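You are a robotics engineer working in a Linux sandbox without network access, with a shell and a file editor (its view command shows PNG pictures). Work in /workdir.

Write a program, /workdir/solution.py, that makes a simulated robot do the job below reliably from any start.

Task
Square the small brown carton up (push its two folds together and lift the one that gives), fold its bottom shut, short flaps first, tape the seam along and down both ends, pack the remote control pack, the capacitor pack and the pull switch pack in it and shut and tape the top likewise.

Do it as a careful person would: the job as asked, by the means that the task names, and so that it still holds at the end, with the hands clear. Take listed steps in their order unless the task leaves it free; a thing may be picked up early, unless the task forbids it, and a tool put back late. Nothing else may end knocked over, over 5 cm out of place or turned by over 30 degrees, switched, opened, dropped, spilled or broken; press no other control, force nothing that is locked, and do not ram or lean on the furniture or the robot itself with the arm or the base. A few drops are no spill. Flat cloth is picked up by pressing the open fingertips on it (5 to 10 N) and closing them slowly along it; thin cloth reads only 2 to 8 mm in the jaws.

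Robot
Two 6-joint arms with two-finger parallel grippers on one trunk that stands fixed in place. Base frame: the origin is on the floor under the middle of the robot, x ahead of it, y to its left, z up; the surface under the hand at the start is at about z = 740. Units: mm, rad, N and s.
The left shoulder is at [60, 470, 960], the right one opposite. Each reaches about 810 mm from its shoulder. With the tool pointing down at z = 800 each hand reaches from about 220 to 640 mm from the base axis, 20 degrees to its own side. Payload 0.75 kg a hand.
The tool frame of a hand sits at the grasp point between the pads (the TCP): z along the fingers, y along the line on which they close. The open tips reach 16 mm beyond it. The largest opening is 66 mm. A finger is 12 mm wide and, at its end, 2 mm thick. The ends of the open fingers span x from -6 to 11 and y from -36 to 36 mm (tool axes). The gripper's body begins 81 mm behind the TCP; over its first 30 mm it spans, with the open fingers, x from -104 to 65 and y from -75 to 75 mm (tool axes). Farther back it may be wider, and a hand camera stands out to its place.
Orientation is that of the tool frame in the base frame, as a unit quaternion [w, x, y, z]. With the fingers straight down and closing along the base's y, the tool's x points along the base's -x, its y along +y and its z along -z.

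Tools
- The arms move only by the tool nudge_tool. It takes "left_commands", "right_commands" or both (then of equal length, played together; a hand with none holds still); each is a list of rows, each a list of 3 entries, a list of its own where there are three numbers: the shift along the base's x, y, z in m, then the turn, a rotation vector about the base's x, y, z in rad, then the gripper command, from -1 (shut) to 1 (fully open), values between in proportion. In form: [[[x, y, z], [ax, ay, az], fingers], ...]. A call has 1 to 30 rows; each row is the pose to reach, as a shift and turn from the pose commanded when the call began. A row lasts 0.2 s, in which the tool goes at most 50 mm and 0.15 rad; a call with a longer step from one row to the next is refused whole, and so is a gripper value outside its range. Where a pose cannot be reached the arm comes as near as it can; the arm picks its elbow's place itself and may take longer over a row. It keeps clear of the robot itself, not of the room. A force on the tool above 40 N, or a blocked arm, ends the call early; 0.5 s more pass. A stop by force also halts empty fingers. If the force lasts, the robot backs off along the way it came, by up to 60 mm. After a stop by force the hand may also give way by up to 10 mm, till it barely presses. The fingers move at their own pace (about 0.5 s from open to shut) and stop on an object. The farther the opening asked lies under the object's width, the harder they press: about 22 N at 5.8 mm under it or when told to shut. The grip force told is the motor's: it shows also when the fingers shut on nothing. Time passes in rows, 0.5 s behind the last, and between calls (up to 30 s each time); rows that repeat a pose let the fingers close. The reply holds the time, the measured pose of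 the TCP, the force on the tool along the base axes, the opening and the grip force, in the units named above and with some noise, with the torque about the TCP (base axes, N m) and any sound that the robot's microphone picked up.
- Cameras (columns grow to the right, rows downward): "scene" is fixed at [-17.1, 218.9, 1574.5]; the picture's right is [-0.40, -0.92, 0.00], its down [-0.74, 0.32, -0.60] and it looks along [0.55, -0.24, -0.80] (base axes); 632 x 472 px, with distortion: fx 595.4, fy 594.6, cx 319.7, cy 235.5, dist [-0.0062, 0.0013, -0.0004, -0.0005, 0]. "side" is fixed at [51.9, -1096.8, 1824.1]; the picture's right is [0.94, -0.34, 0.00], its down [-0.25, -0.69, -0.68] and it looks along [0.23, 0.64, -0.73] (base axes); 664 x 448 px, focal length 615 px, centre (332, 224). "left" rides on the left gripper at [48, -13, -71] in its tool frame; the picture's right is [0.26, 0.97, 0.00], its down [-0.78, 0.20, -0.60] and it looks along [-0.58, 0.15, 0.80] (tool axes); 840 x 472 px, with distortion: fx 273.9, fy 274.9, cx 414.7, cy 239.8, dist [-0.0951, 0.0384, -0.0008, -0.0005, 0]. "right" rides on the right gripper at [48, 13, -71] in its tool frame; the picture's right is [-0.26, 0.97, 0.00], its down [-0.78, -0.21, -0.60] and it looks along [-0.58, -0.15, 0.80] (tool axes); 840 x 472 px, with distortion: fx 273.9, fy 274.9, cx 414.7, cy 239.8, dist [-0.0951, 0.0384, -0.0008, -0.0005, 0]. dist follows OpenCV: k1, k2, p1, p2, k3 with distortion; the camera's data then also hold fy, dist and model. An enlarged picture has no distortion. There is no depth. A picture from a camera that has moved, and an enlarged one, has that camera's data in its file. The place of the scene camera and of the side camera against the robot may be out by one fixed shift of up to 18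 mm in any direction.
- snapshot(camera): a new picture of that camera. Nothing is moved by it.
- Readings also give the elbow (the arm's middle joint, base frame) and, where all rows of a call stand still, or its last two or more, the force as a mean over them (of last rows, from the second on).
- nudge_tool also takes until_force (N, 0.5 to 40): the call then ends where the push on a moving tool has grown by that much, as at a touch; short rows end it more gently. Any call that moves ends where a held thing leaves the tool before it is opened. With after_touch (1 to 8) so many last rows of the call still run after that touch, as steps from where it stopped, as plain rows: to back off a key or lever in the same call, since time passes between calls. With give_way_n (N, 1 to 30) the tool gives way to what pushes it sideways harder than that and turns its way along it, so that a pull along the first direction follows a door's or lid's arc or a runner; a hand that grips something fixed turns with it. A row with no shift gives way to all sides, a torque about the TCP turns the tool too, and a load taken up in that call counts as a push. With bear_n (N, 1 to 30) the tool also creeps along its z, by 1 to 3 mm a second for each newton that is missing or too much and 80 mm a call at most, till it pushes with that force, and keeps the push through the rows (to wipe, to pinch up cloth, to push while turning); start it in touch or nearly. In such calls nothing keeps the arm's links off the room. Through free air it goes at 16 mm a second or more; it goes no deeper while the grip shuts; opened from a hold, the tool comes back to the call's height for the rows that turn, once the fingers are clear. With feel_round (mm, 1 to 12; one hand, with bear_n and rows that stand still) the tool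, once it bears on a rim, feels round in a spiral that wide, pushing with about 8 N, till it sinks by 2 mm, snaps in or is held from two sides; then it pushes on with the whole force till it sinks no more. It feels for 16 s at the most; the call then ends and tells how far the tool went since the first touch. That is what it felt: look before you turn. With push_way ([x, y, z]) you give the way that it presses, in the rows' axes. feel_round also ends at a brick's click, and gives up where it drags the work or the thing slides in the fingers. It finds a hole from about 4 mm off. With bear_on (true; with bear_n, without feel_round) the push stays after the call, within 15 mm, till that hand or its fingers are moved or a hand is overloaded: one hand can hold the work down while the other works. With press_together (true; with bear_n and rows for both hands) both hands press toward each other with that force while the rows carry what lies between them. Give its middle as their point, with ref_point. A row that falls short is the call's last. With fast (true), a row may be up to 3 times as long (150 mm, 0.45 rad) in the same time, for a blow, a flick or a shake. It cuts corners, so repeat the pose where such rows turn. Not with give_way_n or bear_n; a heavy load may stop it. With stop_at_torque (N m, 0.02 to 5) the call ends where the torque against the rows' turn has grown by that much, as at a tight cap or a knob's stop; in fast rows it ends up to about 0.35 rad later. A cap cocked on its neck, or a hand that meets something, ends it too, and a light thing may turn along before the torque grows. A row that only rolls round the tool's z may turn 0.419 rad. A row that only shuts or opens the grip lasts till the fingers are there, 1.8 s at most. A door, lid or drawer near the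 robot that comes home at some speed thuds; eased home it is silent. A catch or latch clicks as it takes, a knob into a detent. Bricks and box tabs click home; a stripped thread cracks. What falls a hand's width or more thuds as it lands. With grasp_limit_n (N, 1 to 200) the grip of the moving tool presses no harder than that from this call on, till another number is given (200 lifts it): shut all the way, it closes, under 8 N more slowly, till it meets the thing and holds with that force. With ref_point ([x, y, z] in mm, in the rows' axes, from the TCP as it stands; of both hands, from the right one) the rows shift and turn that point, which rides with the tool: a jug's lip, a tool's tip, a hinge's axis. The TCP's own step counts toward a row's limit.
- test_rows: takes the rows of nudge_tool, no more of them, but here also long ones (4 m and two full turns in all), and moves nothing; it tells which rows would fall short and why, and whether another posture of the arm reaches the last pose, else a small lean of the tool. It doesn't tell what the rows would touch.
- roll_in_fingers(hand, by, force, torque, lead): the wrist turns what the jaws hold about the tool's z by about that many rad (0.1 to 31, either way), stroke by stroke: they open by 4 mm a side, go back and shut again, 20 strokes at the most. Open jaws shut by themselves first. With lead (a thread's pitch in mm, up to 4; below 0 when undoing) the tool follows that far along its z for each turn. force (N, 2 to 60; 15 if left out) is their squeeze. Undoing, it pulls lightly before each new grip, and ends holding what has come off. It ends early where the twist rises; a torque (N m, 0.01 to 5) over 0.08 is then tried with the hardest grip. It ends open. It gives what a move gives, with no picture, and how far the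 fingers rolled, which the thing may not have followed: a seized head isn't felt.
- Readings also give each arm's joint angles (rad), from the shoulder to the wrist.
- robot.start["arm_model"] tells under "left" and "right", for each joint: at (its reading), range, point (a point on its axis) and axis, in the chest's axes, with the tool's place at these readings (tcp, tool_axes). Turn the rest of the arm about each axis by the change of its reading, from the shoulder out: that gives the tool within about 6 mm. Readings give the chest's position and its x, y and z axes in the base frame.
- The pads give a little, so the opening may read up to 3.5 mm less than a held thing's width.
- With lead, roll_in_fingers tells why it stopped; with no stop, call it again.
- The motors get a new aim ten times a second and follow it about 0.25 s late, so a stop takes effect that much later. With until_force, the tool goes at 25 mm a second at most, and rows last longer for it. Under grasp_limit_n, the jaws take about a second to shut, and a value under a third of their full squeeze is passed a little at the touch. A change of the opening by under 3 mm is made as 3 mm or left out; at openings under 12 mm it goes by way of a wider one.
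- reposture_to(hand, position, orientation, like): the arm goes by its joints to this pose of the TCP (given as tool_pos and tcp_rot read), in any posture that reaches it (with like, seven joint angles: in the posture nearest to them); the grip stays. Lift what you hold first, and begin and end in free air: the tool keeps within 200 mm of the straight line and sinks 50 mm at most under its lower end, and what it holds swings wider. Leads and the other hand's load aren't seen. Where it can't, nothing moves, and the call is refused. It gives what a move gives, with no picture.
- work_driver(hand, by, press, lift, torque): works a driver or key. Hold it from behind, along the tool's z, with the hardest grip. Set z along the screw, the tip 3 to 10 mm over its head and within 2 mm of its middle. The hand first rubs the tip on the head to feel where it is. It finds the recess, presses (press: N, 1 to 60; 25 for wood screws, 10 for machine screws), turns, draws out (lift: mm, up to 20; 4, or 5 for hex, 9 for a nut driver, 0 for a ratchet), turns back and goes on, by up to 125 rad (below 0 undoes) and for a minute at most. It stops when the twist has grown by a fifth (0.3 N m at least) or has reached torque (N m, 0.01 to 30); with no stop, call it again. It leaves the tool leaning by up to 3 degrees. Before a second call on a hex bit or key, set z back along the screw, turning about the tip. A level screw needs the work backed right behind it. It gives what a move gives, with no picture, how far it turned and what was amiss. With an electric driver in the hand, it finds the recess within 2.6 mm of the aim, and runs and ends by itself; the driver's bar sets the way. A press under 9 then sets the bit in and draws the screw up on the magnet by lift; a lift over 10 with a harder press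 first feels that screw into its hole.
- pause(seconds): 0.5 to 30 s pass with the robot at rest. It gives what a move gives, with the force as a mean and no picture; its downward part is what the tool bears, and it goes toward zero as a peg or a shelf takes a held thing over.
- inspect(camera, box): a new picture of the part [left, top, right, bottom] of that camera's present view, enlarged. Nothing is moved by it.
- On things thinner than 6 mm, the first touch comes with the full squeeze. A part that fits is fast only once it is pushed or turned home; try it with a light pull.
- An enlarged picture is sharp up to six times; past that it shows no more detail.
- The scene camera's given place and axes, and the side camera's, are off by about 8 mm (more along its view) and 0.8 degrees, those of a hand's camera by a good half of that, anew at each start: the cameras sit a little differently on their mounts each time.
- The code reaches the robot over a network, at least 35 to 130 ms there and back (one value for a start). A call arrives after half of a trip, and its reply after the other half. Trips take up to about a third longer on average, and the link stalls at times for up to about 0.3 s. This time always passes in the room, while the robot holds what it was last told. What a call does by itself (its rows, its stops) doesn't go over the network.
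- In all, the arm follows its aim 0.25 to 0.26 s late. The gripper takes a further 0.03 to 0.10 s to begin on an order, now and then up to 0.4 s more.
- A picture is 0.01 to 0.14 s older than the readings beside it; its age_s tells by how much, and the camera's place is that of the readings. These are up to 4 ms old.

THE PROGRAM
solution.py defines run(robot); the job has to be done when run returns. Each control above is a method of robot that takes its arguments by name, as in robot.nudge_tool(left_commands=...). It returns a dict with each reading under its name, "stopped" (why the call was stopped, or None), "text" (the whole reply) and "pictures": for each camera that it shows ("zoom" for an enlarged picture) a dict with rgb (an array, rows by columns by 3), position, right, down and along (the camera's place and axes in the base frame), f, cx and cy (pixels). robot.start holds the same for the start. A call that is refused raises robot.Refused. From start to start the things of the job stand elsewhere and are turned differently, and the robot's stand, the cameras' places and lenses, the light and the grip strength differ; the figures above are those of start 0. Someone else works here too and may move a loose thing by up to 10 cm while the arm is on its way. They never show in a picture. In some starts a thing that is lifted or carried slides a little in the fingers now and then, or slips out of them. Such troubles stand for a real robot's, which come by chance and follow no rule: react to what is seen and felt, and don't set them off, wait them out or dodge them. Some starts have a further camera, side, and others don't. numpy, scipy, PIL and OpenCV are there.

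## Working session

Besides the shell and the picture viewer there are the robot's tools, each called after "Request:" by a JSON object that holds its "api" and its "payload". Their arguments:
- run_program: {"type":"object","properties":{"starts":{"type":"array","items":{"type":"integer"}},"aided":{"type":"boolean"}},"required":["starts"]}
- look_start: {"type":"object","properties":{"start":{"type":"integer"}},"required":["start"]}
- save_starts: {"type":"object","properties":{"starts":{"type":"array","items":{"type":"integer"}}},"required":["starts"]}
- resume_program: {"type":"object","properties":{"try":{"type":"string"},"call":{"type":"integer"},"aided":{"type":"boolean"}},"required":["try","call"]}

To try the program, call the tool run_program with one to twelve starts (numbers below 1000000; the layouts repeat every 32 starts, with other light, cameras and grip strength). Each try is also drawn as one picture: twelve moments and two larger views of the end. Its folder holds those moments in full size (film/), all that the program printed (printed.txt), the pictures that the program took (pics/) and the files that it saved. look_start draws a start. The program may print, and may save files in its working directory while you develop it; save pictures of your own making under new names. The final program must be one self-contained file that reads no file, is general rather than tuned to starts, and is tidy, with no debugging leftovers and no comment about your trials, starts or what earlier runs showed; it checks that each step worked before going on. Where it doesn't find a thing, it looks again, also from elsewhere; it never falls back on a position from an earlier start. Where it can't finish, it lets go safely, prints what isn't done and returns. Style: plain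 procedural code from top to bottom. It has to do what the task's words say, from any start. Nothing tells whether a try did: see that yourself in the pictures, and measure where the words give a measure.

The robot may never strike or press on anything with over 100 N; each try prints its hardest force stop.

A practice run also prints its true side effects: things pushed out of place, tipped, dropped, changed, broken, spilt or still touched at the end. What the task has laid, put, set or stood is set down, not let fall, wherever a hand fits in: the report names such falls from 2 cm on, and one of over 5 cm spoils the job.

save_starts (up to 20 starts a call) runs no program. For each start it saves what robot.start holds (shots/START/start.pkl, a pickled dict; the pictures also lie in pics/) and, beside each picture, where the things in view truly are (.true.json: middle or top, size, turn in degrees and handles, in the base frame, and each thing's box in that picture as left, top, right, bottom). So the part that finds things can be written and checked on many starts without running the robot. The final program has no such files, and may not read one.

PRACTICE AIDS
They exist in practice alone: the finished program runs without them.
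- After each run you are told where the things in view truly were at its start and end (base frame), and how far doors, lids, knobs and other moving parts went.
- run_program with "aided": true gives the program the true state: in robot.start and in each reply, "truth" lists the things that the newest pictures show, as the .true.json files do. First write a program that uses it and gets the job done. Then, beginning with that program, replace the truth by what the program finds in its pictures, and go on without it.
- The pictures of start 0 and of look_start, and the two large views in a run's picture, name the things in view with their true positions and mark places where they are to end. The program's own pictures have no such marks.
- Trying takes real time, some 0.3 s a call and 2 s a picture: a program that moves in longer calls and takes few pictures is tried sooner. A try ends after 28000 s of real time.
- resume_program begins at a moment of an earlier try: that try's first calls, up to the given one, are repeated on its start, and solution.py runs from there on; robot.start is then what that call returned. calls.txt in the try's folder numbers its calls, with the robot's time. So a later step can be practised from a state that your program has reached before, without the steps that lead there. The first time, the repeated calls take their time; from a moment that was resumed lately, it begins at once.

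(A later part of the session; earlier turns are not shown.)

View /workdir/view/scenes0.png

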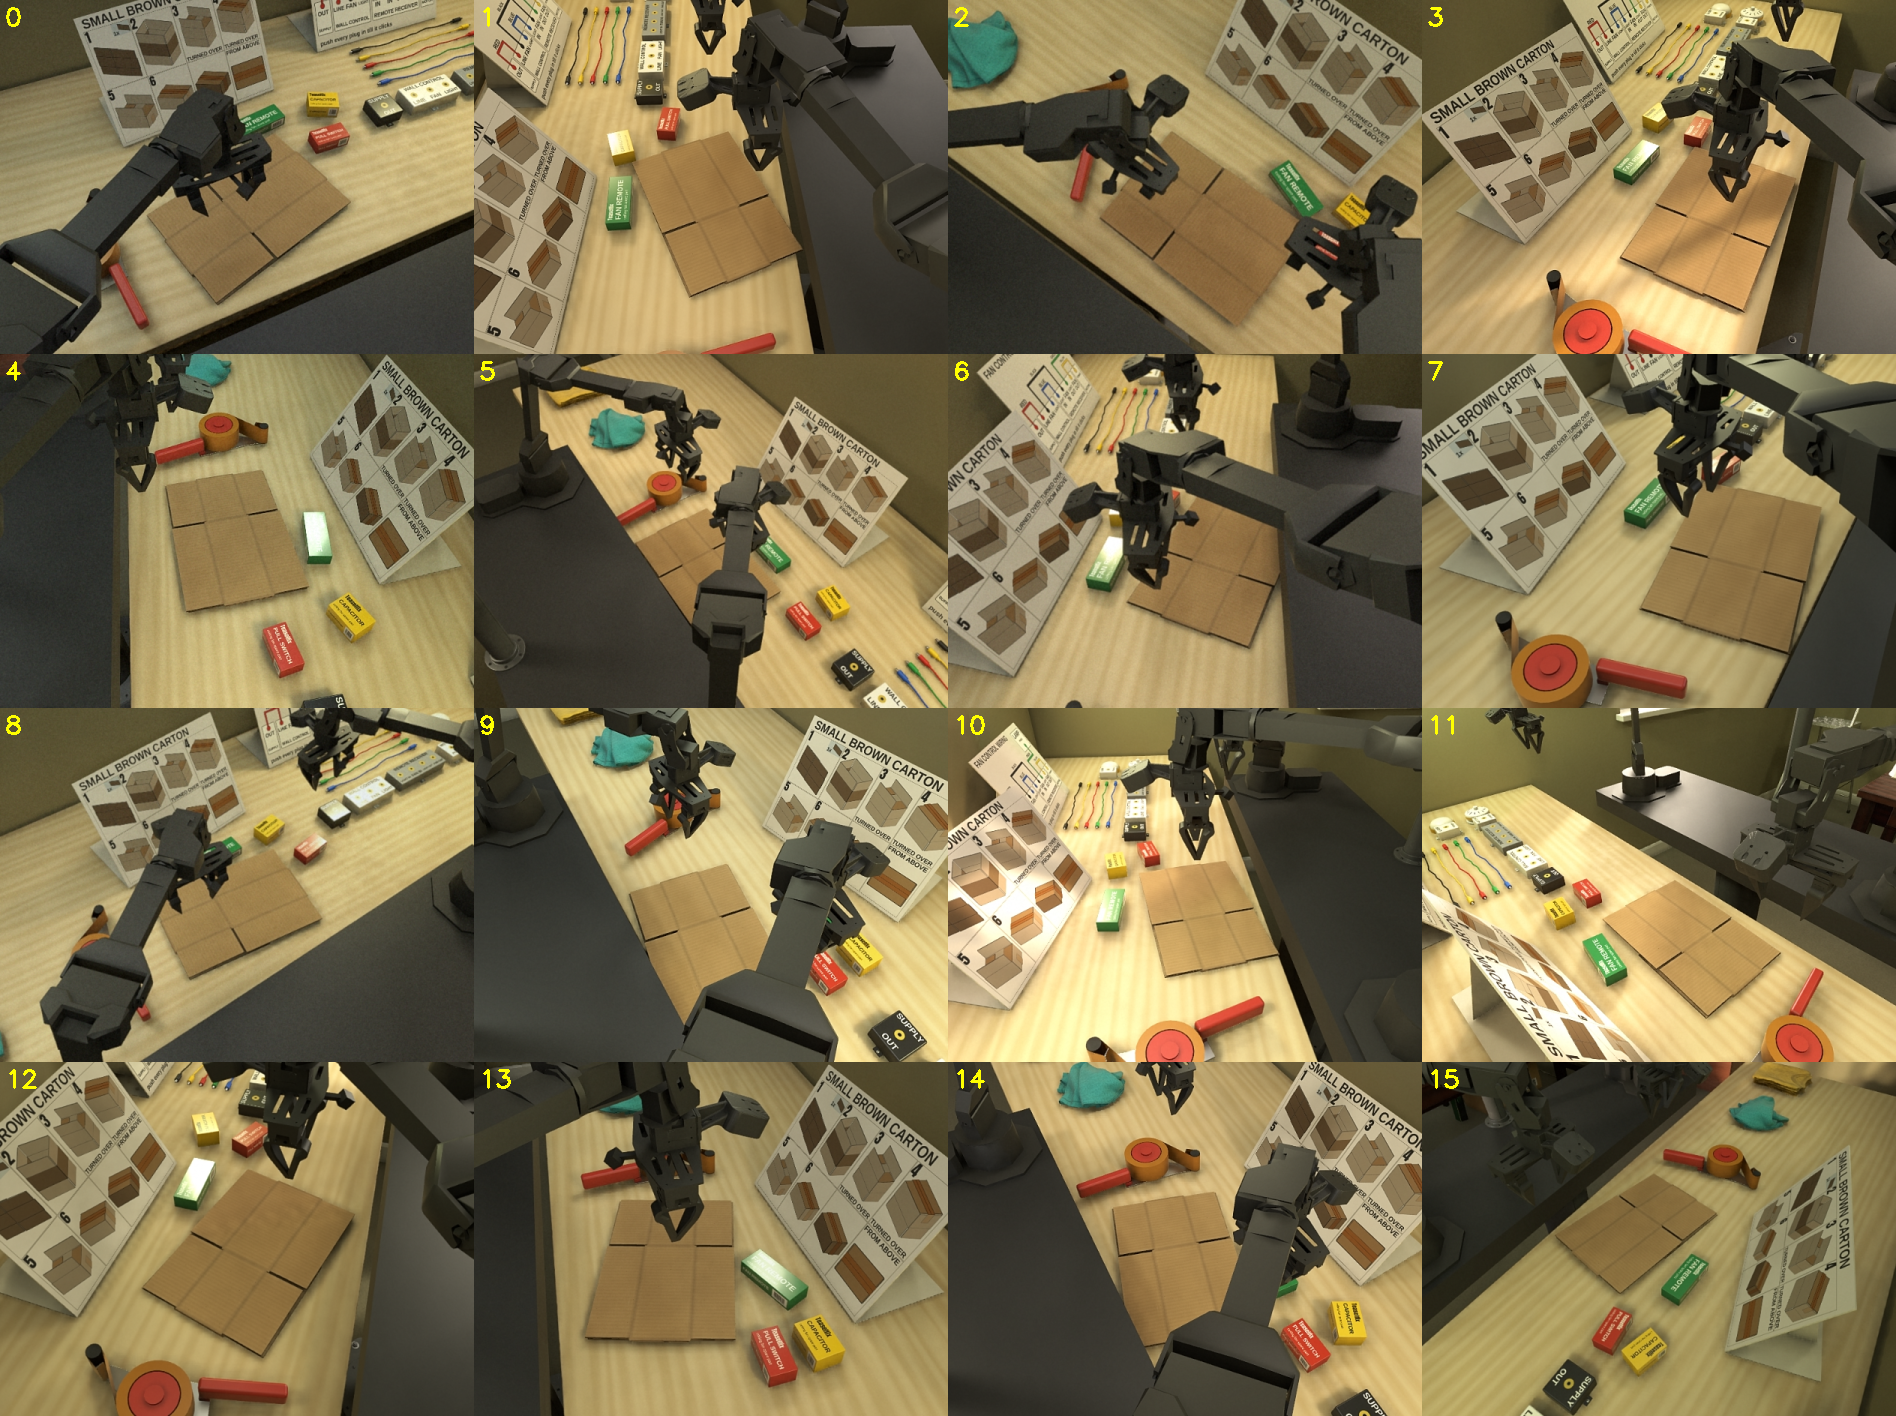

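View /workdir/view/scenes1.png

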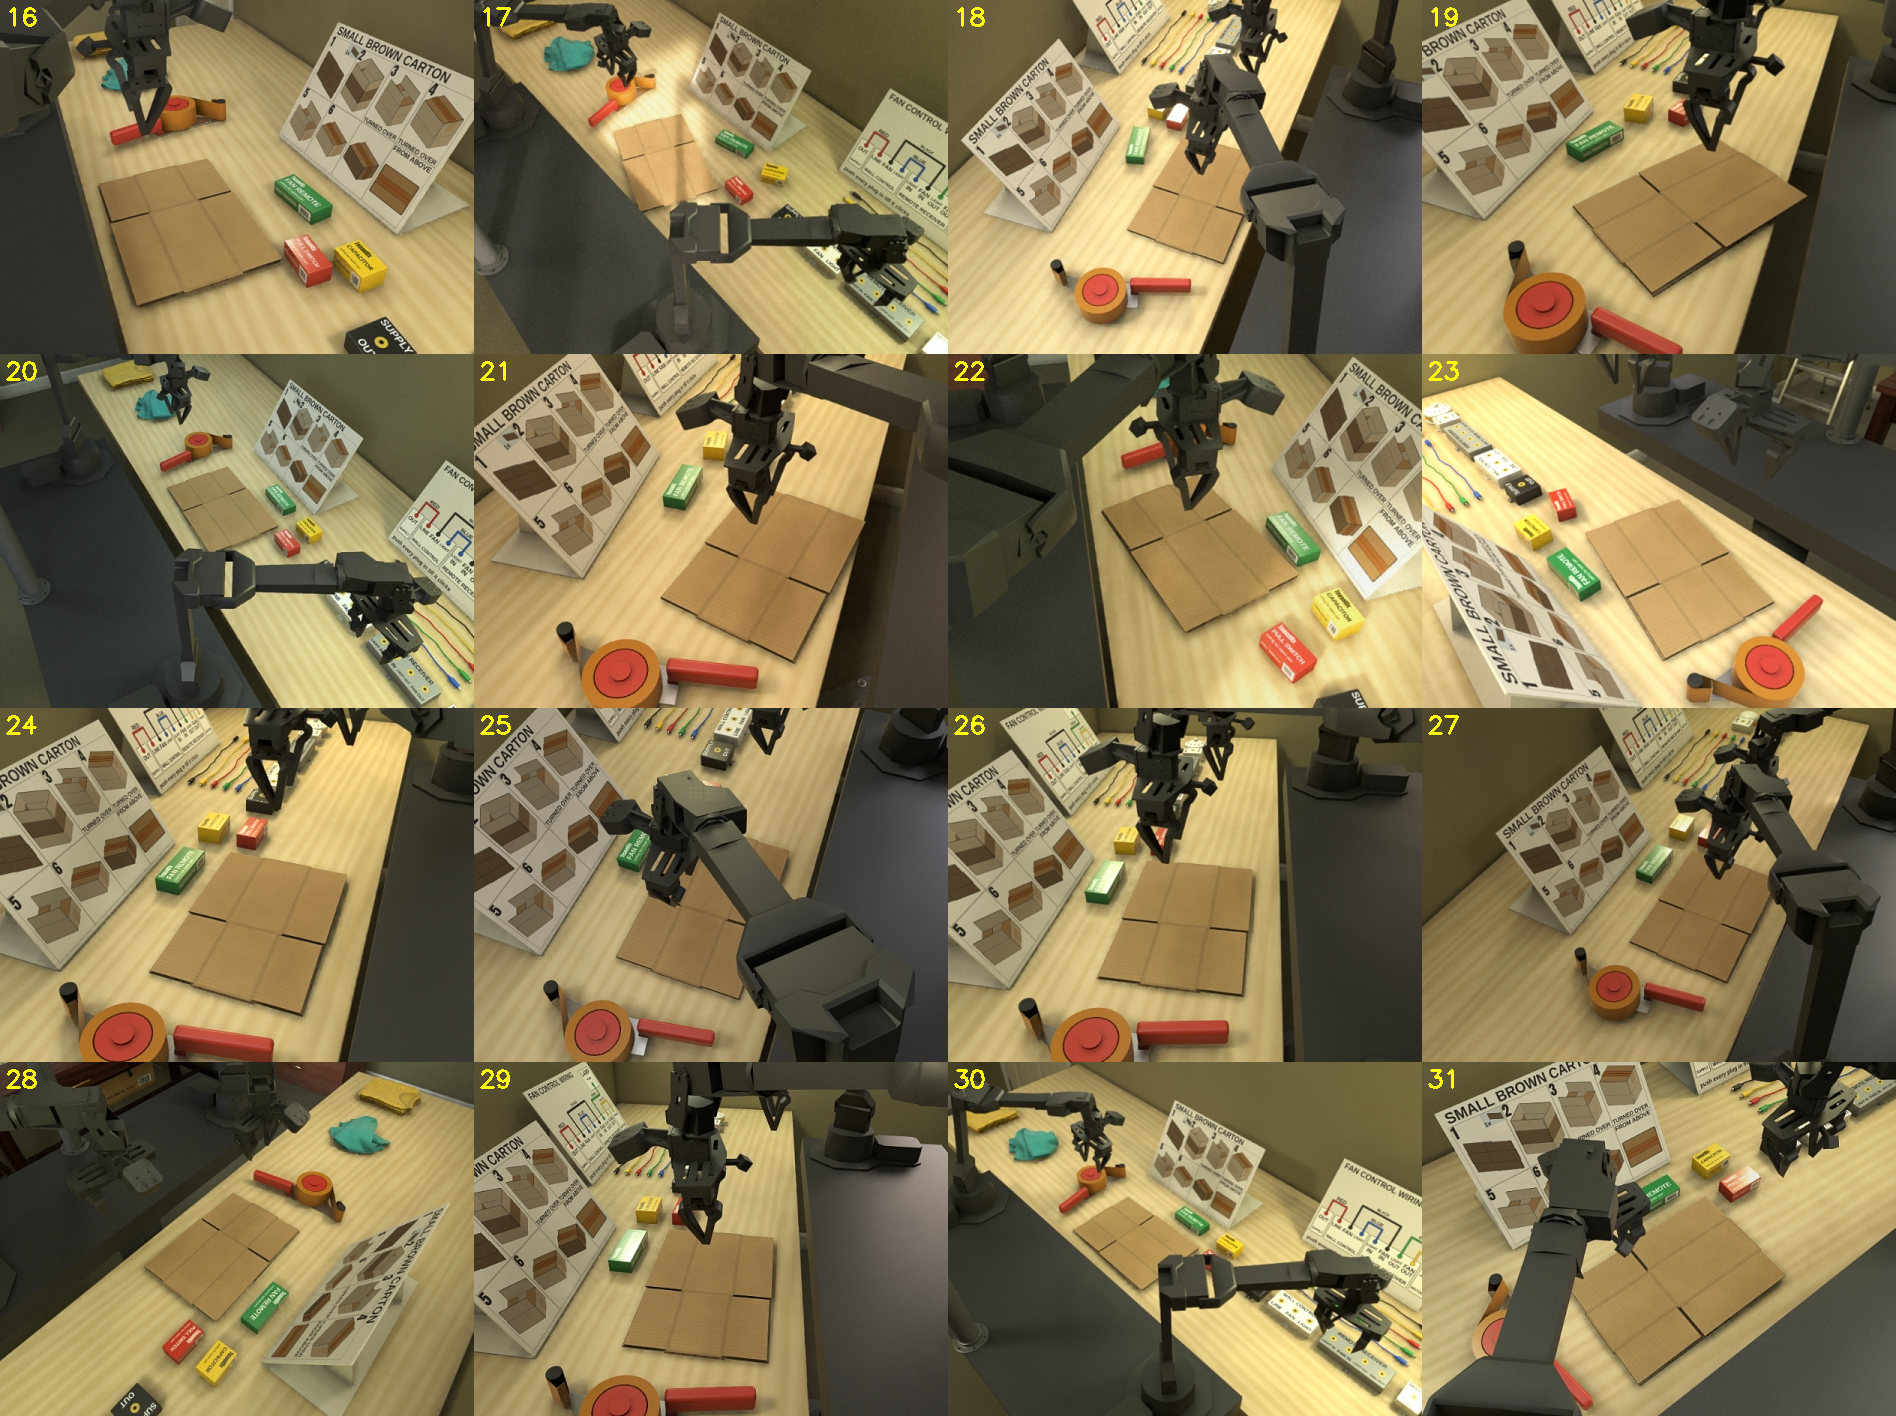

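```bash
cd /workdir; cat > solution.py <<'E'
import numpy as np, cv2, json
def run(robot):
    print(json.dumps(robot.start.get('truth'), default=str)[:6000])
    for cam, box in [('scene',[390,0,632,280]),('scene',[440,20,632,160]),('scene',[400,130,632,290]),('scene',[190,60,370,170]),('scene',[200,140,430,360])]:
        r = robot.inspect(camera=cam, box=box)
        print(r['text'])
        print({k:(v if k!='rgb' else v.shape) for k,v in r['pictures']['zoom'].items()})
    r = robot.snapshot(camera='side')
    print(r['text'], r.keys())
    r = robot.nudge_tool(left_commands=[[[0,0.02,0],[0,0,0],1]])
    print(r['text'], r.keys(), r['pictures'].keys())
    r = robot.test_rows(left_commands=[[[0,0.6,0],[0,0,0],1],[[0.6,0.6,0],[0,0,0],1]])
    print(r['text'], r.keys())
    print([m for m in dir(robot) if not m.startswith('_')])
E
```

```text
(no output)
```

Request:
{"api": "run_program", "payload": {"starts": [4], "aided": true}}

```text
start 4: the program ran to its end; ended at 2 s after 8 calls; force stops 0; side effects: none; picture: runs/003_start4/film.png
truly, at the start (base frame, mm): small brown carton middle [413.0, 74.0, 742.0], turned -87.0 degrees; remote control pack middle [602.0, -57.0, 755.0], turned -100.0 degrees; small brown carton inside top [368.0, 72.0, 818.0], turned -87.0 degrees; capacitor pack middle [609.0, -261.0, 759.0], turned -67.0 degrees; pull switch pack middle [466.0, -301.0, 757.0], turned -80.0 degrees; small brown carton left bottom flap middle [326.0, 104.0, 748.0], turned to 0.0 degrees (shut 90.0, open 0.0); small brown carton left wall middle [411.0, 109.0, 748.0], turned to 2.0 degrees (shut 90.0, open 0.0); small brown carton front bottom flap middle [324.0, 69.0, 742.0], turned to 0.0 degrees (shut 90.0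, open 0.0); small brown carton back bottom flap middle [332.0, -81.0, 751.0], turned to 0.0 degrees (shut 90.0, open 0.0); small brown carton right bottom flap middle [338.0, -115.0, 744.0], turned to -0.0 degrees (shut 90.0, open 0.0); small brown carton left top flap middle [496.0, 114.0, 748.0], turned to 0.0 degrees (shut 90.0, open 0.0); small brown carton front top flap middle [501.0, 79.0, 742.0], turned to 0.0 degrees (shut 90.0, open 0.0); red tape gun middle [409.0, 312.0, 769.0], turned 16.0 degrees; small brown carton back wall middle [421.0, -76.0, 751.0], turned to 178.0 degrees (shut 90.0, open 0.0); small brown carton right wall middle [423.0, -111.0, 744.0], turned to 2.0 degrees (shut 90.0, open 0.0); small brown carton back top flap middle [510.0, -71.0, 751.0], turned to 0.0 degrees (shut 90.0, open 0.0)
truly, at the end (base frame, mm): small brown carton middle [413.0, 74.0, 742.0], turned -87.0 degrees; remote control pack middle [602.0, -57.0, 755.0], turned -100.0 degrees; small brown carton inside top [368.0, 72.0, 818.0], turned -87.0 degrees; capacitor pack middle [609.0, -261.0, 759.0], turned -67.0 degrees; pull switch pack middle [466.0, -301.0, 757.0], turned -80.0 degrees; small brown carton left bottom flap middle [326.0, 104.0, 748.0], turned to 0.0 degrees (shut 90.0, open 0.0); small brown carton left wall middle [411.0, 109.0, 748.0], turned to 2.0 degrees (shut 90.0, open 0.0); small brown carton front bottom flap middle [324.0, 69.0, 742.0], turned to 0.0 degrees (shut 90.0, open 0.0); small brown carton back bottom flap middle [332.0, -81.0, 751.0], turned to 0.0 degrees (shut 90.0, open 0.0); small brown carton left top flap middle [496.0, 114.0, 748.0], turned to 0.0 degrees (shut 90.0, open 0.0); small brown carton right bottom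 flap middle [338.0, -115.0, 744.0], turned to -0.0 degrees (shut 90.0, open 0.0); red tape gun middle [409.0, 312.0, 769.0], turned 16.0 degrees; small brown carton front top flap middle [501.0, 79.0, 742.0], turned to 0.0 degrees (shut 90.0, open 0.0); small brown carton back wall middle [421.0, -76.0, 751.0], turned to 178.0 degrees (shut 90.0, open 0.0); small brown carton right wall middle [423.0, -111.0, 744.0], turned to 2.0 degrees (shut 90.0, open 0.0); small brown carton back top flap middle [510.0, -71.0, 751.0], turned to 0.0 degrees (shut 90.0, open 0.0)
truly, parts that move: small brown carton left bottom flap turns from 90 (shut) to 0 (open) degrees: 0 at the start, 0 to 0 on the way, 0 at the end; small brown carton left wall turns from 90 (shut) to 0 (open) degrees: 2 at the start, 2 to 2 on the way, 2 at the end; small brown carton front bottom flap turns from 90 (shut) to 0 (open) degrees: 0 at the start, 0 to 0 on the way, 0 at the end; small brown carton back bottom flap turns from 90 (shut) to 0 (open) degrees: 0 at the start, 0 to 0 on the way, 0 at the end; small brown carton right bottom flap turns from 90 (shut) to 0 (open) degrees: -0 at the start, -0 to -0 on the way, -0 at the end; small brown carton left top flap turns from 90 (shut) to 0 (open) degrees: 0 at the start, 0 to 0 on the way, 0 at the end; small brown carton front top flap turns from 90 (shut) to 0 (open) degrees: 0 at the start, 0 to 0 on the way, 0 at the end; small brown carton back wall turns from 90 (shut) to 0 (open) degrees: 178 at the start, 178 to 178 on the way, 178 at the end
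 -0.7711]), 'f': 1866.4, 'cx': -394.6, 'cy': 714.4, 'age_s': 0.046, 'rgb': (472, 632, 3)}
2.71 times; it has an f, cx and cy of its own
{'position': array([ 329.8, -608.4, 1520.6]), 'right': array([ 0.9837, -0.1796,  0.    ]), 'down': array([-0.1385, -0.7586, -0.6367]), 'along': array([ 0.1143,  0.6263, -0.7711]), 'f': 1546.2, 'cx': -218.1, 'cy': 305.4, 'age_s': 0.032, 'rgb': (472, 632, 3)}
3.51 times; it has an f, cx and cy of its own
{'position': array([ 329.8, -608.4, 1520.6]), 'right': array([ 0.9837, -0.1796,  0.    ]), 'down': array([-0.1385, -0.7586, -0.6367]), 'along': array([ 0.1143,  0.6263, -0.7711]), 'f': 1999.0, 'cx': 455.1, 'cy': 659.5, 'age_s': 0.052, 'rgb': (472, 632, 3)}
2.14 times; it has an f, cx and cy of its own
{'position': array([ 329.8, -608.4, 1520.6]), 'right': array([ 0.9837, -0.1796,  0.    ]), 'down': array([-0.1385, -0.7586, -0.6367]), 'along': array([ 0.1143,  0.6263, -0.7711]), 'f': 1220.7, 'cx': 326.0, 'cy': 204.8, 'age_s': 0.038, 'rgb': (472, 632, 3)}
taken dict_keys(['stopped', 'text', 'taken', 'truth', 'pictures'])
clock: 1.5
left_tool_pos: [331.1, 141.9, 1016.4]
left_tcp_rot: [-0.008, 0.0, 1.0, 0.01]
left_force: [4.2, -5.5, 2.0]
left_moment: [0.13, 0.1, 0.02]
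left_opening: 66.0
left_gripper_force: 0.0
left_joint angles: [0.88, 0.248, 0.0, 1.389, 0.0, 1.531, 0.878]
left_elbow: [144.2, 369.1, 1236.1]
right_tool_pos: [267.9, -106.7, 1059.5]
right_tcp_rot: [-0.004, -0.002, 1.0, -0.006]
right_force: [0.6, 1.0, 0.5]
right_moment: [-0.03, 0.07, -0.03]
right_opening: 66.0
right_gripper_force: 0.1
right_joint angles: [1.051, 0.215, 0.0, 1.293, 0.002, 1.649, 1.045]
right_elbow: [121.1, -364.1, 1239.9]
left joints allow a turn about the tool's z of: [3.84, -2.094]
chest position: [0.2, 0.1, 960.0]
chest axes: [[1.0, 0.0, 0.0], [0.0, 1.0, 0.0], [0.0, 0.0, 1.0]] dict_keys(['stopped', 'text', 'clock', 'left_tool_pos', 'left_tcp_rot', 'left_force', 'left_moment', 'left_opening', 'left_gripper_force', 'left_joint angles', 'left_elbow', 'right_tool_pos', 'right_tcp_rot', 'right_force', 'right_moment', 'right_opening', 'right_gripper_force', 'right_joint angles', 'right_elbow', "left joints allow a turn about the tool's z of", 'chest position', 'chest axes', 'truth', 'pictures']) dict_keys([])
left hand would fall short: row 2 (row 2: the arm is stretched; short by 402.0 mm and 0.0 rad; no clear posture reaches the last pose from here) dict_keys(['stopped', 'text', 'left hand would fall short', 'truth', 'pictures'])
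['Refused', 'start']
```

```bash
cd /workdir; ls -R runs/003_start4; cat runs/003_start4/calls.txt; head -c 7000 runs/003_start4/printed.txt
```

```text
runs/003_start4:
calls.txt
film
film.png
pics
printed.txt
solution.py

runs/003_start4/film:
00_0s.png
01_0s.png
02_0s.png
03_0s.png
04_0s.png
05_0s.png
06_2s.png
07_2s.png
08_2s.png
09_2s.png
10_2s.png
11_2s.png

runs/003_start4/pics:
000_left.json
000_left.png
000_right.json
000_right.png
000_scene.json
000_scene.png
000_side.json
000_side.png
001_zoom.json
001_zoom.png
002_zoom.json
002_zoom.png
003_zoom.json
003_zoom.png
004_zoom.json
004_zoom.png
005_zoom.json
005_zoom.png
006_side.json
006_side.png
1 0.1 s inspect
2 0.2 s inspect
3 0.3 s inspect
4 0.5 s inspect
5 0.6 s inspect
6 0.7 s snapshot
7 1.5 s nudge_tool
8 1.6 s test_rows
[{"name": "small brown carton", "centre": [413.0, 74.0, 742.0], "size": [220.0, 101.0, 4.0], "yaw": -87.0, "tilt": 0, "foot_top_z": [740.0, 743.0]}, {"name": "remote control pack", "centre": [602.0, -57.0, 755.0], "size": [125.0, 50.0, 30.0], "yaw": -100.0, "tilt": 0, "foot_top_z": [740.0, 770.0]}, {"name": "small brown carton inside", "top": [368.0, 72.0, 818.0], "size": [208.0, 138.0], "yaw": -87.0}, {"name": "capacitor pack", "centre": [609.0, -261.0, 759.0], "size": [75.0, 52.0, 38.0], "yaw": -67.0, "tilt": 0, "foot_top_z": [740.0, 778.0]}, {"name": "pull switch pack", "centre": [466.0, -301.0, 757.0], "size": [85.0, 46.0, 34.0], "yaw": -80.0, "tilt": 0, "foot_top_z": [740.0, 774.0]}, {"name": "small brown carton left bottom flap", "centre": [326.0, 104.0, 748.0], "handles": [[298.0, 79.0, 749.0]], "moves": "turns", "axis": [0.05, -1.0, 0.03], "pivot": [364.0, 107.0, 748.0], "now": 0.0, "shut_open": [90.0, 0.0]}, {"name": "small brown carton left wall", "centre": [411.0, 109.0, 748.0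], "moves": "turns", "axis": [-1.0, -0.05, 0.0], "pivot": [415.0, 34.0, 749.0], "now": 2.0, "shut_open": [90.0, 0.0]}, {"name": "small brown carton front bottom flap", "centre": [324.0, 69.0, 742.0], "handles": [[292.0, 103.0, 742.0]], "moves": "turns", "axis": [-0.05, 1.0, 0.0], "pivot": [362.0, 71.0, 742.0], "now": 0.0, "shut_open": [90.0, 0.0]}, {"name": "small brown carton back bottom flap", "centre": [332.0, -81.0, 751.0], "handles": [[304.0, -118.0, 751.0]], "moves": "turns", "axis": [0.05, -1.0, 0.0], "pivot": [370.0, -78.0, 751.0], "now": 0.0, "shut_open": [90.0, 0.0]}, {"name": "small brown carton right bottom flap", "centre": [338.0, -115.0, 744.0], "handles": [[307.0, -93.0, 744.0]], "moves": "turns", "axis": [-0.05, 1.0, -0.03], "pivot": [376.0, -113.0, 744.0], "now": -0.0, "shut_open": [90.0, 0.0]}, {"name": "small brown carton left top flap", "centre": [496.0, 114.0, 748.0], "handles": [[525.0, 115.0, 748.0]], "moves": "turns", "axis": [-0.05, 1.0, -0.03], "pivot": [457.0, 112.0, 748.0], "now": 0.0, "shut_open": [90.0, 0.0]}, {"name": "small brown carton front top flap", "centre": [501.0, 79.0, 742.0], "handles": [[531.0, 80.0, 742.0]], "moves": "turns", "axis": [0.05, -1.0, 0.0], "pivot": [463.0, 77.0, 742.0], "now": 0.0, "shut_open": [90.0, 0.0]}, {"name": "red tape gun", "centre": [409.0, 312.0, 769.0], "size": [307.0, 125.0, 58.0], "yaw": 16.0, "tilt": 0, "foot_top_z": [740.0, 798.0], "handles": [[324.0, 270.0, 769.0]]}, {"name": "small brown carton back wall", "centre": [421.0, -76.0, 751.0], "moves": "turns", "axis": [-1.0, -0.05, 0.0], "pivot": [427.0, -186.0, 749.0], "now": 178.0, "shut_open": [90.0, 0.0]}, {"name": "small brown carton right wall", "centre": [423.0, -111.0, 744.0], "moves": "turns", "axis": [-1.0, -0.05, 0.0], "pivot": [419.0, -36.0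, 743.0], "now": 2.0, "shut_open": [90.0, 0.0]}, {"name": "small brown carton back top flap", "centre": [510.0, -71.0, 751.0], "handles": [[539.0, -69.0, 751.0]], "moves": "turns", "axis": [-0.05, 1.0, 0.0], "pivot": [471.0, -73.0, 751.0], "now": 0.0, "shut_open": [90.0, 0.0]}]
1.68 times; it has an f, cx and cy of its own
{'position': array([ 329.8, -608.4, 1520.6]), 'right': array([ 0.9837, -0.1796,  0.    ]), 'down': array([-0.1385, -0.7586, -0.6367]), 'along': array([ 0.1143,  0.6263, -0.7711]), 'f': 957.3, 'cx': 89.4, 'cy': 397.1, 'age_s': 0.036, 'rgb': (472, 632, 3)}
3.28 times; it has an f, cx and cy of its own
{'position': array([ 329.8, -608.4, 1520.6]), 'right': array([ 0.9837, -0.1796,  0.    ]), 'down': array([-0.1385, -0.7586, -0.6367]), 'along': array([ 0.1143,  0.6263, -0.7711]), 'f': 1866.4, 'cx': -394.6, 'cy': 714.4, 'age_s': 0.046, 'rgb': (472, 632, 3)}
2.71 times; it has an f, cx and cy of its own
{'position': array([ 329.8, -608.4, 1520.6]), 'right': array([ 0.9837, -0.1796,  0.    ]), 'down': array([-0.1385, -0.7586, -0.6367]), 'along': array([ 0.1143,  0.6263, -0.7711]), 'f': 1546.2, 'cx': -218.1, 'cy': 305.4, 'age_s': 0.032, 'rgb': (472, 632, 3)}
3.51 times; it has an f, cx and cy of its own
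{'position': array([ 329.8, -608.4, 1520.6]), 'right': array([ 0.9837, -0.1796,  0.    ]), 'down': array([-0.1385, -0.7586, -0.6367]), 'along': array([ 0.1143,  0.6263, -0.7711]), 'f': 1999.0, 'cx': 455.1, 'cy': 659.5, 'age_s': 0.052, 'rgb': (472, 632, 3)}
2.14 times; it has an f, cx and cy of its own
{'position': array([ 329.8, -608.4, 1520.6]), 'right': array([ 0.9837, -0.1796,  0.    ]), 'down': array([-0.1385, -0.7586, -0.6367]), 'along': array([ 0.1143,  0.6263, -0.7711]), 'f': 1220.7, 'cx': 326.0, 'cy': 204.8, 'age_s': 0.038, 'rgb': (472, 632, 3)}
taken dict_keys(['stopped', 'text', 'taken', 'truth', 'pictures'])
clock: 1.5
left_tool_pos: [331.1, 141.9, 1016.4]
left_tcp_rot: [-0.008, 0.0, 1.0, 0.01]
left_force: [4.2, -5.5, 2.0]
left_moment: [0.13, 0.1, 0.02]
left_opening: 66.0
left_gripper_force: 0.0
left_joint angles: [0.88, 0.248, 0.0, 1.389, 0.0, 1.531, 0.878]
left_elbow: [144.2, 369.1, 1236.1]
right_tool_pos: [267.9, -106.7, 1059.5]
right_tcp_rot: [-0.004, -0.002, 1.0, -0.006]
right_force: [0.6, 1.0, 0.5]
right_moment: [-0.03, 0.07, -0.03]
right_opening: 66.0
right_gripper_force: 0.1
right_joint angles: [1.051, 0.215, 0.0, 1.293, 0.002, 1.649, 1.045]
right_elbow: [121.1, -364.1, 1239.9]
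left joints allow a turn about the tool's z of: [3.84, -2.094]
chest position: [0.2, 0.1, 960.0]
chest axes: [[1.0, 0.0, 0.0], [0.0, 1.0, 0.0], [0.0, 0.0, 1.0]] dict_keys(['stopped', 'text', 'clock', 'left_tool_pos', 'left_tcp_rot', 'left_force', 'left_moment', 'left_opening', 'left_gripper_force', 'left_joint angles', 'left_elbow', 'right_tool_pos', 'right_tcp_rot', 'right_force', 'right_moment', 'right_opening', 'right_gripper_force', 'right_joint angles', 'right_elbow', "left joints allow a turn about the tool's z of", 'chest position', 'chest axes', 'truth', 'pictures']) dict_keys([])
left hand would fall short: row 2 (row 2: the arm is stretched; short by 402.0 mm and 0.0 rad; no clear posture reaches the last pose from here) dict_keys(['stopped', 'text', 'left hand would fall short', 'truth', 'pictures'])
['Refused', 'start']
```

```bash
cd /workdir; cat > tools/mont.py <<'E'
import sys, cv2, numpy as np
out=sys.argv[1]; cols=int(sys.argv[2]); w=int(sys.argv[3]); fs=sys.argv[4:]
ims=[]
for f in fs:
    im=cv2.imread(f); h=int(im.shape[0]*w/im.shape[1]); im=cv2.resize(im,(w,h),interpolation=cv2.INTER_AREA if w<im.shape[1] else cv2.INTER_CUBIC)
    cv2.putText(im,f.split('/')[-1][:-4],(4,16),0,0.5,(0,255,255),1); ims.append(im)
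H=max(i.shape[0] for i in ims)
ims=[np.vstack([i,np.zeros((H-i.shape[0],w,3),np.uint8)]) for i in ims]
while len(ims)%cols: ims.append(np.zeros_like(ims[0]))
cv2.imwrite(out,np.vstack([np.hstack(ims[i:i+cols]) for i in range(0,len(ims),cols)]))
E
python3 tools/mont.py view/a.png 2 800 runs/003_start4/pics/00[2345]_zoom.png
```

```text
(no output)
```

View /workdir/view/a.png

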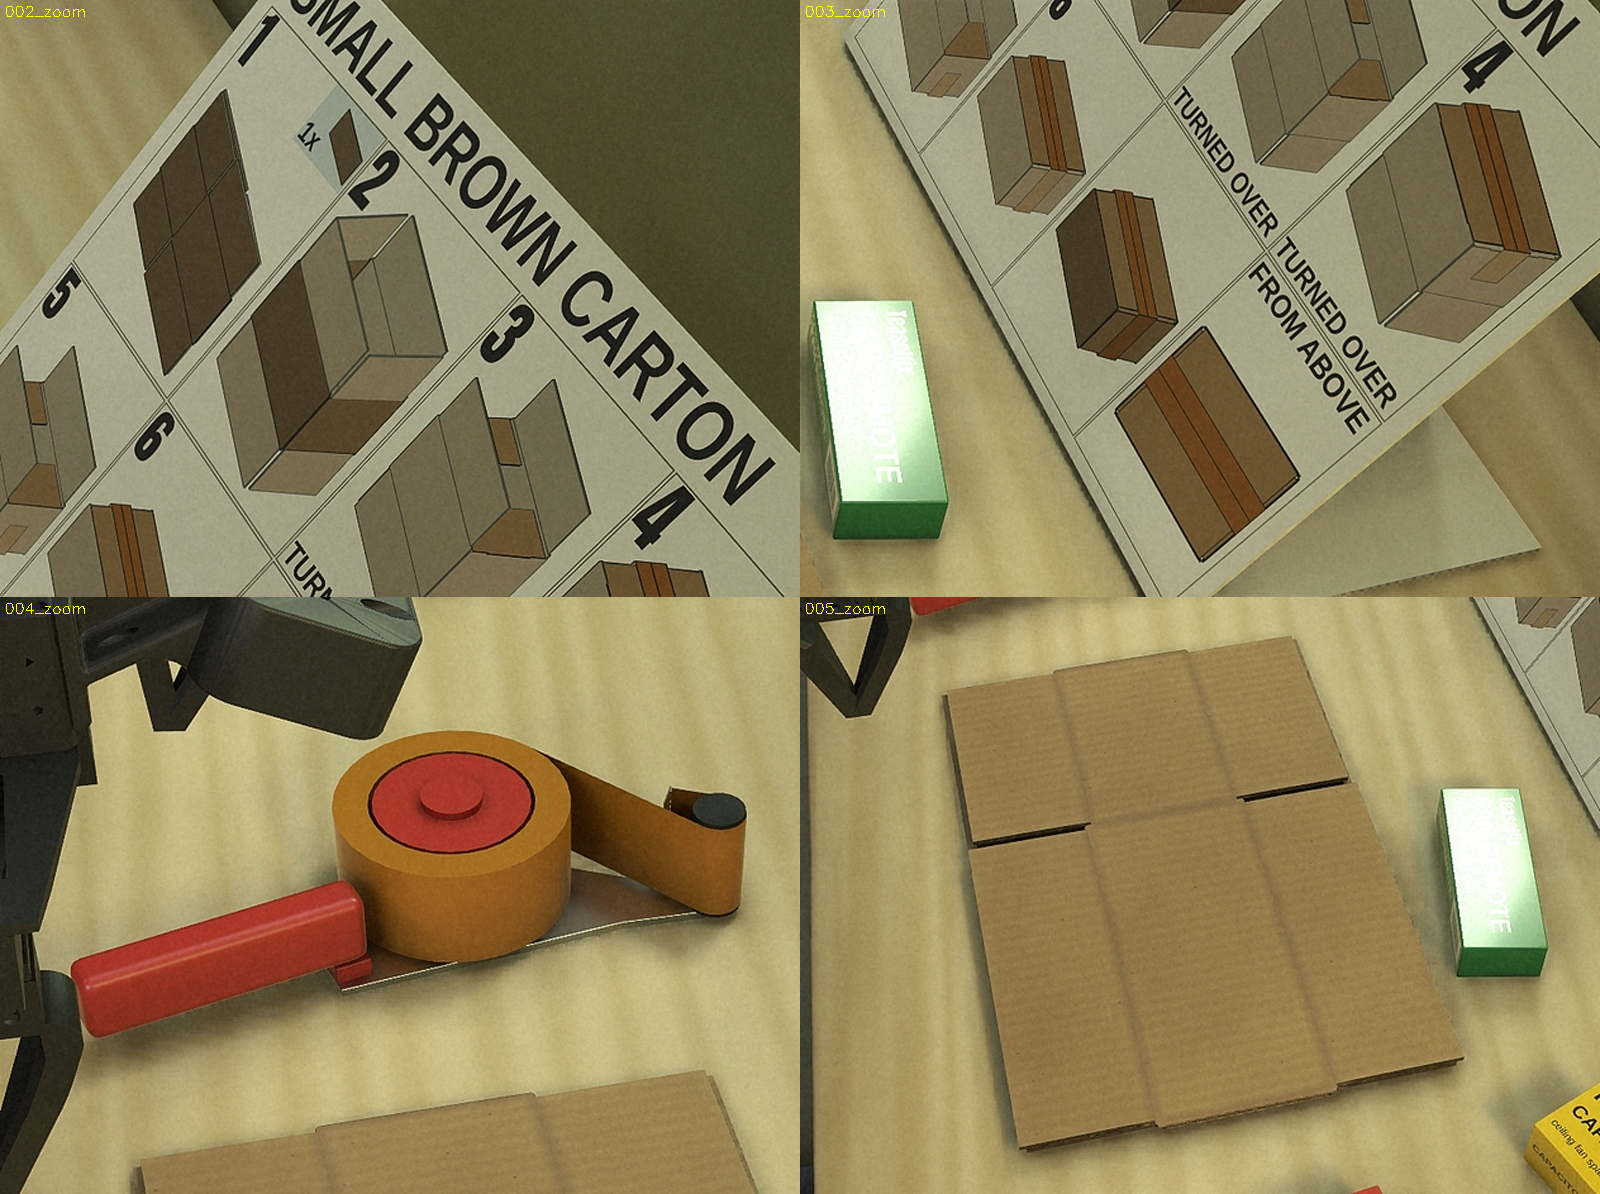

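View /workdir/runs/003_start4/film.png

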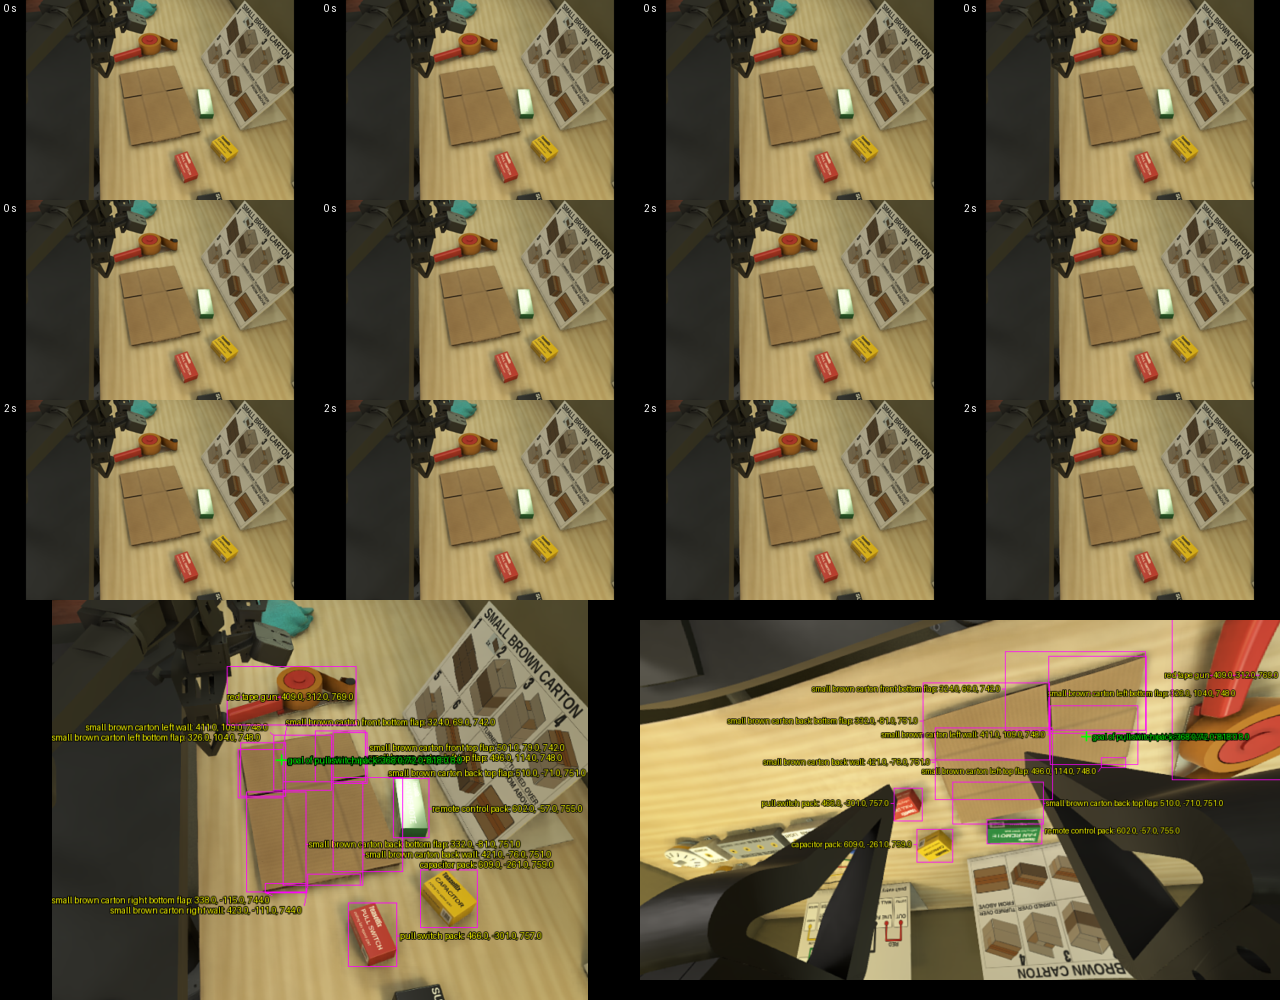

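```bash
cd /workdir; mkdir -p dev; cat > dev/lib0.py <<'E'
import time
import numpy as np
import cv2
from scipy.spatial.transform import Rotation as Rot

HANDS = ('left', 'right')
S = {}
def V(*a): return np.array(a, float)
def unit(v):
    v = np.asarray(v, float); return v / np.linalg.norm(v)
def rv(v): return Rot.from_rotvec(np.asarray(v, float)).as_matrix()
def logr(R): return Rot.from_matrix(R).as_rotvec()
def rz(d): return rv([0, 0, np.radians(d)])
def ry(d): return rv([0, np.radians(d), 0])
def rx(d): return rv([np.radians(d), 0, 0])
def qR(q): return Rot.from_quat([q[1], q[2], q[3], q[0]]).as_matrix()
def Rq(R):
    x, y, z, w = Rot.from_matrix(R).as_quat(); return [float(w), float(x), float(y), float(z)]
def frame(z, y):
    z = unit(z); y = np.asarray(y, float); y = unit(y - z * (y @ z))
    return np.column_stack([np.cross(y, z), y, z])
DOWN = frame([0, 0, -1], [0, 1, 0])
def f1(v): return np.round(np.asarray(v, float), 1).tolist()

def take(r):
    if 'truth' in r:
        for t in r['truth']: S['T'][t['name'].replace('small brown carton', 'c').replace(' flap', '')] = t
        S['seen'] = [t['name'].replace('small brown carton', 'c').replace(' flap', '') for t in r['truth']]
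    if 'left_tool_pos' in r:
        S['r'] = r
        for h in HANDS:
            S[h]['p'] = np.array(r[h + '_tool_pos']); S[h]['R'] = qR(r[h + '_tcp_rot'])
            S[h]['F'] = np.array(r[h + '_force']); S[h]['w'] = r[h + '_opening']; S[h]['q'] = np.array(r[h + '_joint angles'])
    return r
def init(robot, cmd=None):
    S['robot'] = robot; S['T'] = {}; S['n'] = 0; S['t0'] = time.time()
    for h in HANDS: S[h] = {}
    take(robot.start)
    for h in HANDS:
        S[h]['cp'] = S[h]['p'].copy(); S[h]['cR'] = S[h]['R'].copy(); S[h]['g'] = 1.0 if S[h]['w'] > 60 else -1.0
    if cmd:
        for h in HANDS:
            S[h]['cp'] = V(*cmd[h][0]); S[h]['cR'] = qR(cmd[h][1]); S[h]['g'] = cmd[h][2]
def mark(name=''):
    print('MARK', name, 'call', S['n'], {h: (np.round(S[h]['cp'], 2).tolist(), np.round(Rq(S[h]['cR']), 5).tolist(), S[h]['g']) for h in HANDS})
def call(name, **k):
    r = getattr(S['robot'], name)(**k); S['n'] += 1
    return take(r)
def play(rows, **k):
    """rows: dict hand -> list of (p, R, g)."""
    n = len(next(iter(rows.values())))
    for i in range(0, n, 30):
        a = {}
        for h, rr in rows.items():
            a[h + '_commands'] = [[((p - S[h]['cp']) / 1000).tolist(), logr(R @ S[h]['cR'].T).tolist(), float(g)] for p, R, g in rr[i:i + 30]]
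        r = call('nudge_tool', **a, **k)
        for h, rr in rows.items():
            p, R, g = rr[i:i + 30][-1]; S[h]['cp'], S[h]['cR'], S[h]['g'] = p.copy(), R.copy(), g
        extra = [l for l in r['text'].split('\n') if not l.startswith(('left_', 'right_', 'chest', 'clock', 'left joints', 'right joints'))]
        if extra: print('   TEXT', extra)
        if r['stopped']:
            print('   STOP', r['stopped'])
            for h in rows: S[h]['cp'], S[h]['cR'] = S[h]['p'].copy(), S[h]['R'].copy()
            return r
    return r
def path(**k):
    """path(left=[(p,R,g),...], right=[...], step=mm per row)"""
    step = k.pop('step', 35); astep = k.pop('astep', 0.12); hold = k.pop('hold', 0)
    way = {h: k.pop(h) for h in HANDS if h in k}
    cur = {h: (S[h]['cp'], S[h]['cR'], S[h]['g']) for h in way}
    rows = {h: [] for h in way}
    for i in range(len(next(iter(way.values())))):
        tg = {h: tuple(c if w is None else w for c, w in zip(cur[h], way[h][i])) for h in way}
        tg = {h: (np.asarray(t[0], float), t[1], t[2]) for h, t in tg.items()}
        n = max(1, *[int(np.ceil(max(np.linalg.norm(tg[h][0] - cur[h][0]) / step, np.linalg.norm(logr(tg[h][1] @ cur[h][1].T)) / astep) - 1e-6)) for h in way])
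        for h in way:
            d = logr(tg[h][1] @ cur[h][1].T)
            for j in range(1, n + 1):
                rows[h].append((cur[h][0] + (tg[h][0] - cur[h][0]) * j / n, rv(d * j / n) @ cur[h][1], tg[h][2]))
        cur = tg
    for h in way: rows[h] += [rows[h][-1]] * hold
    return play(rows, **k)
def go(h, p=None, R=None, g=None, **k): return path(**{h: [(p, R, g)]}, **k)
def by(h, d, **k): return go(h, S[h]['cp'] + V(*d), **k)
def settle(h, p, R=None, n=2, **k):
    for i in range(n):
        e = np.asarray(p) - S[h]['p']
        Rn = None if R is None else R @ S[h]['R'].T @ S[h]['cR']
        if np.linalg.norm(e) < 1.5: break
        go(h, S[h]['cp'] + e, Rn, **k)
def snap(c): return call('snapshot', camera=c)['pictures'][c]
def zoom(c, box): return call('inspect', camera=c, box=[int(b) for b in box])['pictures']['zoom']
def proj(cam, P):
    d = np.asarray(P, float) - cam['position']
    return V(cam['cx'] + cam['f'] * (d @ cam['right']) / (d @ cam['along']), cam['cy'] + cam['f'] * (d @ cam['down']) / (d @ cam['along']))
def look(c, P, size=300):
    cam = S['cams'][c]; u = proj(cam, P); s = size / 2 * cam['f'] / ((np.asarray(P) - cam['position']) @ cam['along'])
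    H, W = cam['rgb'].shape[:2]
    return zoom(c, [max(0, u[0] - s * 1.33), max(0, u[1] - s), min(W, u[0] + s * 1.33), min(H, u[1] + s)])
def cams():
    S['cams'] = {c: (S['robot'].start['pictures'][c] if c in S['robot'].start.get('pictures', {}) and c in ('scene', 'side') else snap(c)) for c in ('scene', 'side')}
def st(tag='', hands=HANDS):
    print(f"[{S['n']}] t={S['r']['clock']:.0f} rt={time.time()-S['t0']:.0f} {tag}", *[f"{h[0].upper()} p{f1(S[h]['p'])} e{f1(S[h]['p']-S[h]['cp'])} a{f1(np.degrees(logr(S[h]['R']@S[h]['cR'].T)))} F{f1(S[h]['F'])} w{S[h]['w']}" for h in hands])
def tr():
    T = S['T']; o = []
    for n in ('c', 'red tape gun'):
        if n in T: o.append(f"{n}{'' if n in S['seen'] else '?'} {[int(x) for x in T[n]['centre']]} y{T[n]['yaw']:.0f} t{T[n]['tilt']:.0f}")
    for n in ('c right wall', 'c left wall', 'c back wall', 'c left bottom', 'c right bottom', 'c front bottom', 'c back bottom', 'c left top', 'c right top', 'c front top', 'c back top'):
        if n in T: o.append(''.join(w[0] for w in n.split()[1:]).upper() + f"{'' if n in S['seen'] else '?'}={T[n]['now']:.0f}")
    print('      ', ' '.join(o))
E
cat > dev/e1.py <<'E'
def run(robot):
    init(robot); cams()
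    T = S['T']; c = V(*T['c']['centre']); u = rz(T['c']['yaw']) @ V(1,0,0)   # u: from left fold to right fold
    g = V(*T['red tape gun']['centre'])
    # look at gun from above
    R = frame([-0.5,0,-0.8],[0,1,0])
    go('left', V(g[0]-30,g[1],930), R); st(); snap('left')
    go('left', V(g[0]+60,g[1]+40,860), R); st(); snap('left')
    A = c - u*110; C = c + u*260
    RL = frame(u*0.35+V(0,0,-1), np.cross(V(0,0,1),u))
    RL = frame(u*0.35+V(0,0,-1), -u) 
    RR = frame(-u*0.6+V(0,0,-1), -u)
    go('left', V(g[0],g[1],900), DOWN)
    path(left=[(A-u*20+V(0,0,80),RL,-1)], right=[(C+u*25+V(0,0,80),RR,-1)]); st()
    look('scene', S['left']['p']+V(0,0,60), 260); look('side', S['right']['p']+V(0,0,60), 260)
    for h in HANDS:
        by(h,(0,0,-40)); st()
        r = by(h,(0,0,-40),until_force=5, step=5); st(); print(r['text'])
        by(h,(0,0,0)); st()
    snap('scene'); snap('left'); snap('right'); mark()
E
cat > tools/mk.sh <<'E'
#!/bin/bash
cd /workdir; cat "$@" > solution.py; python3 -m py_compile solution.py && echo ok
E
chmod +x tools/mk.sh; tools/mk.sh dev/lib0.py dev/e1.py
```

```text
ok
```

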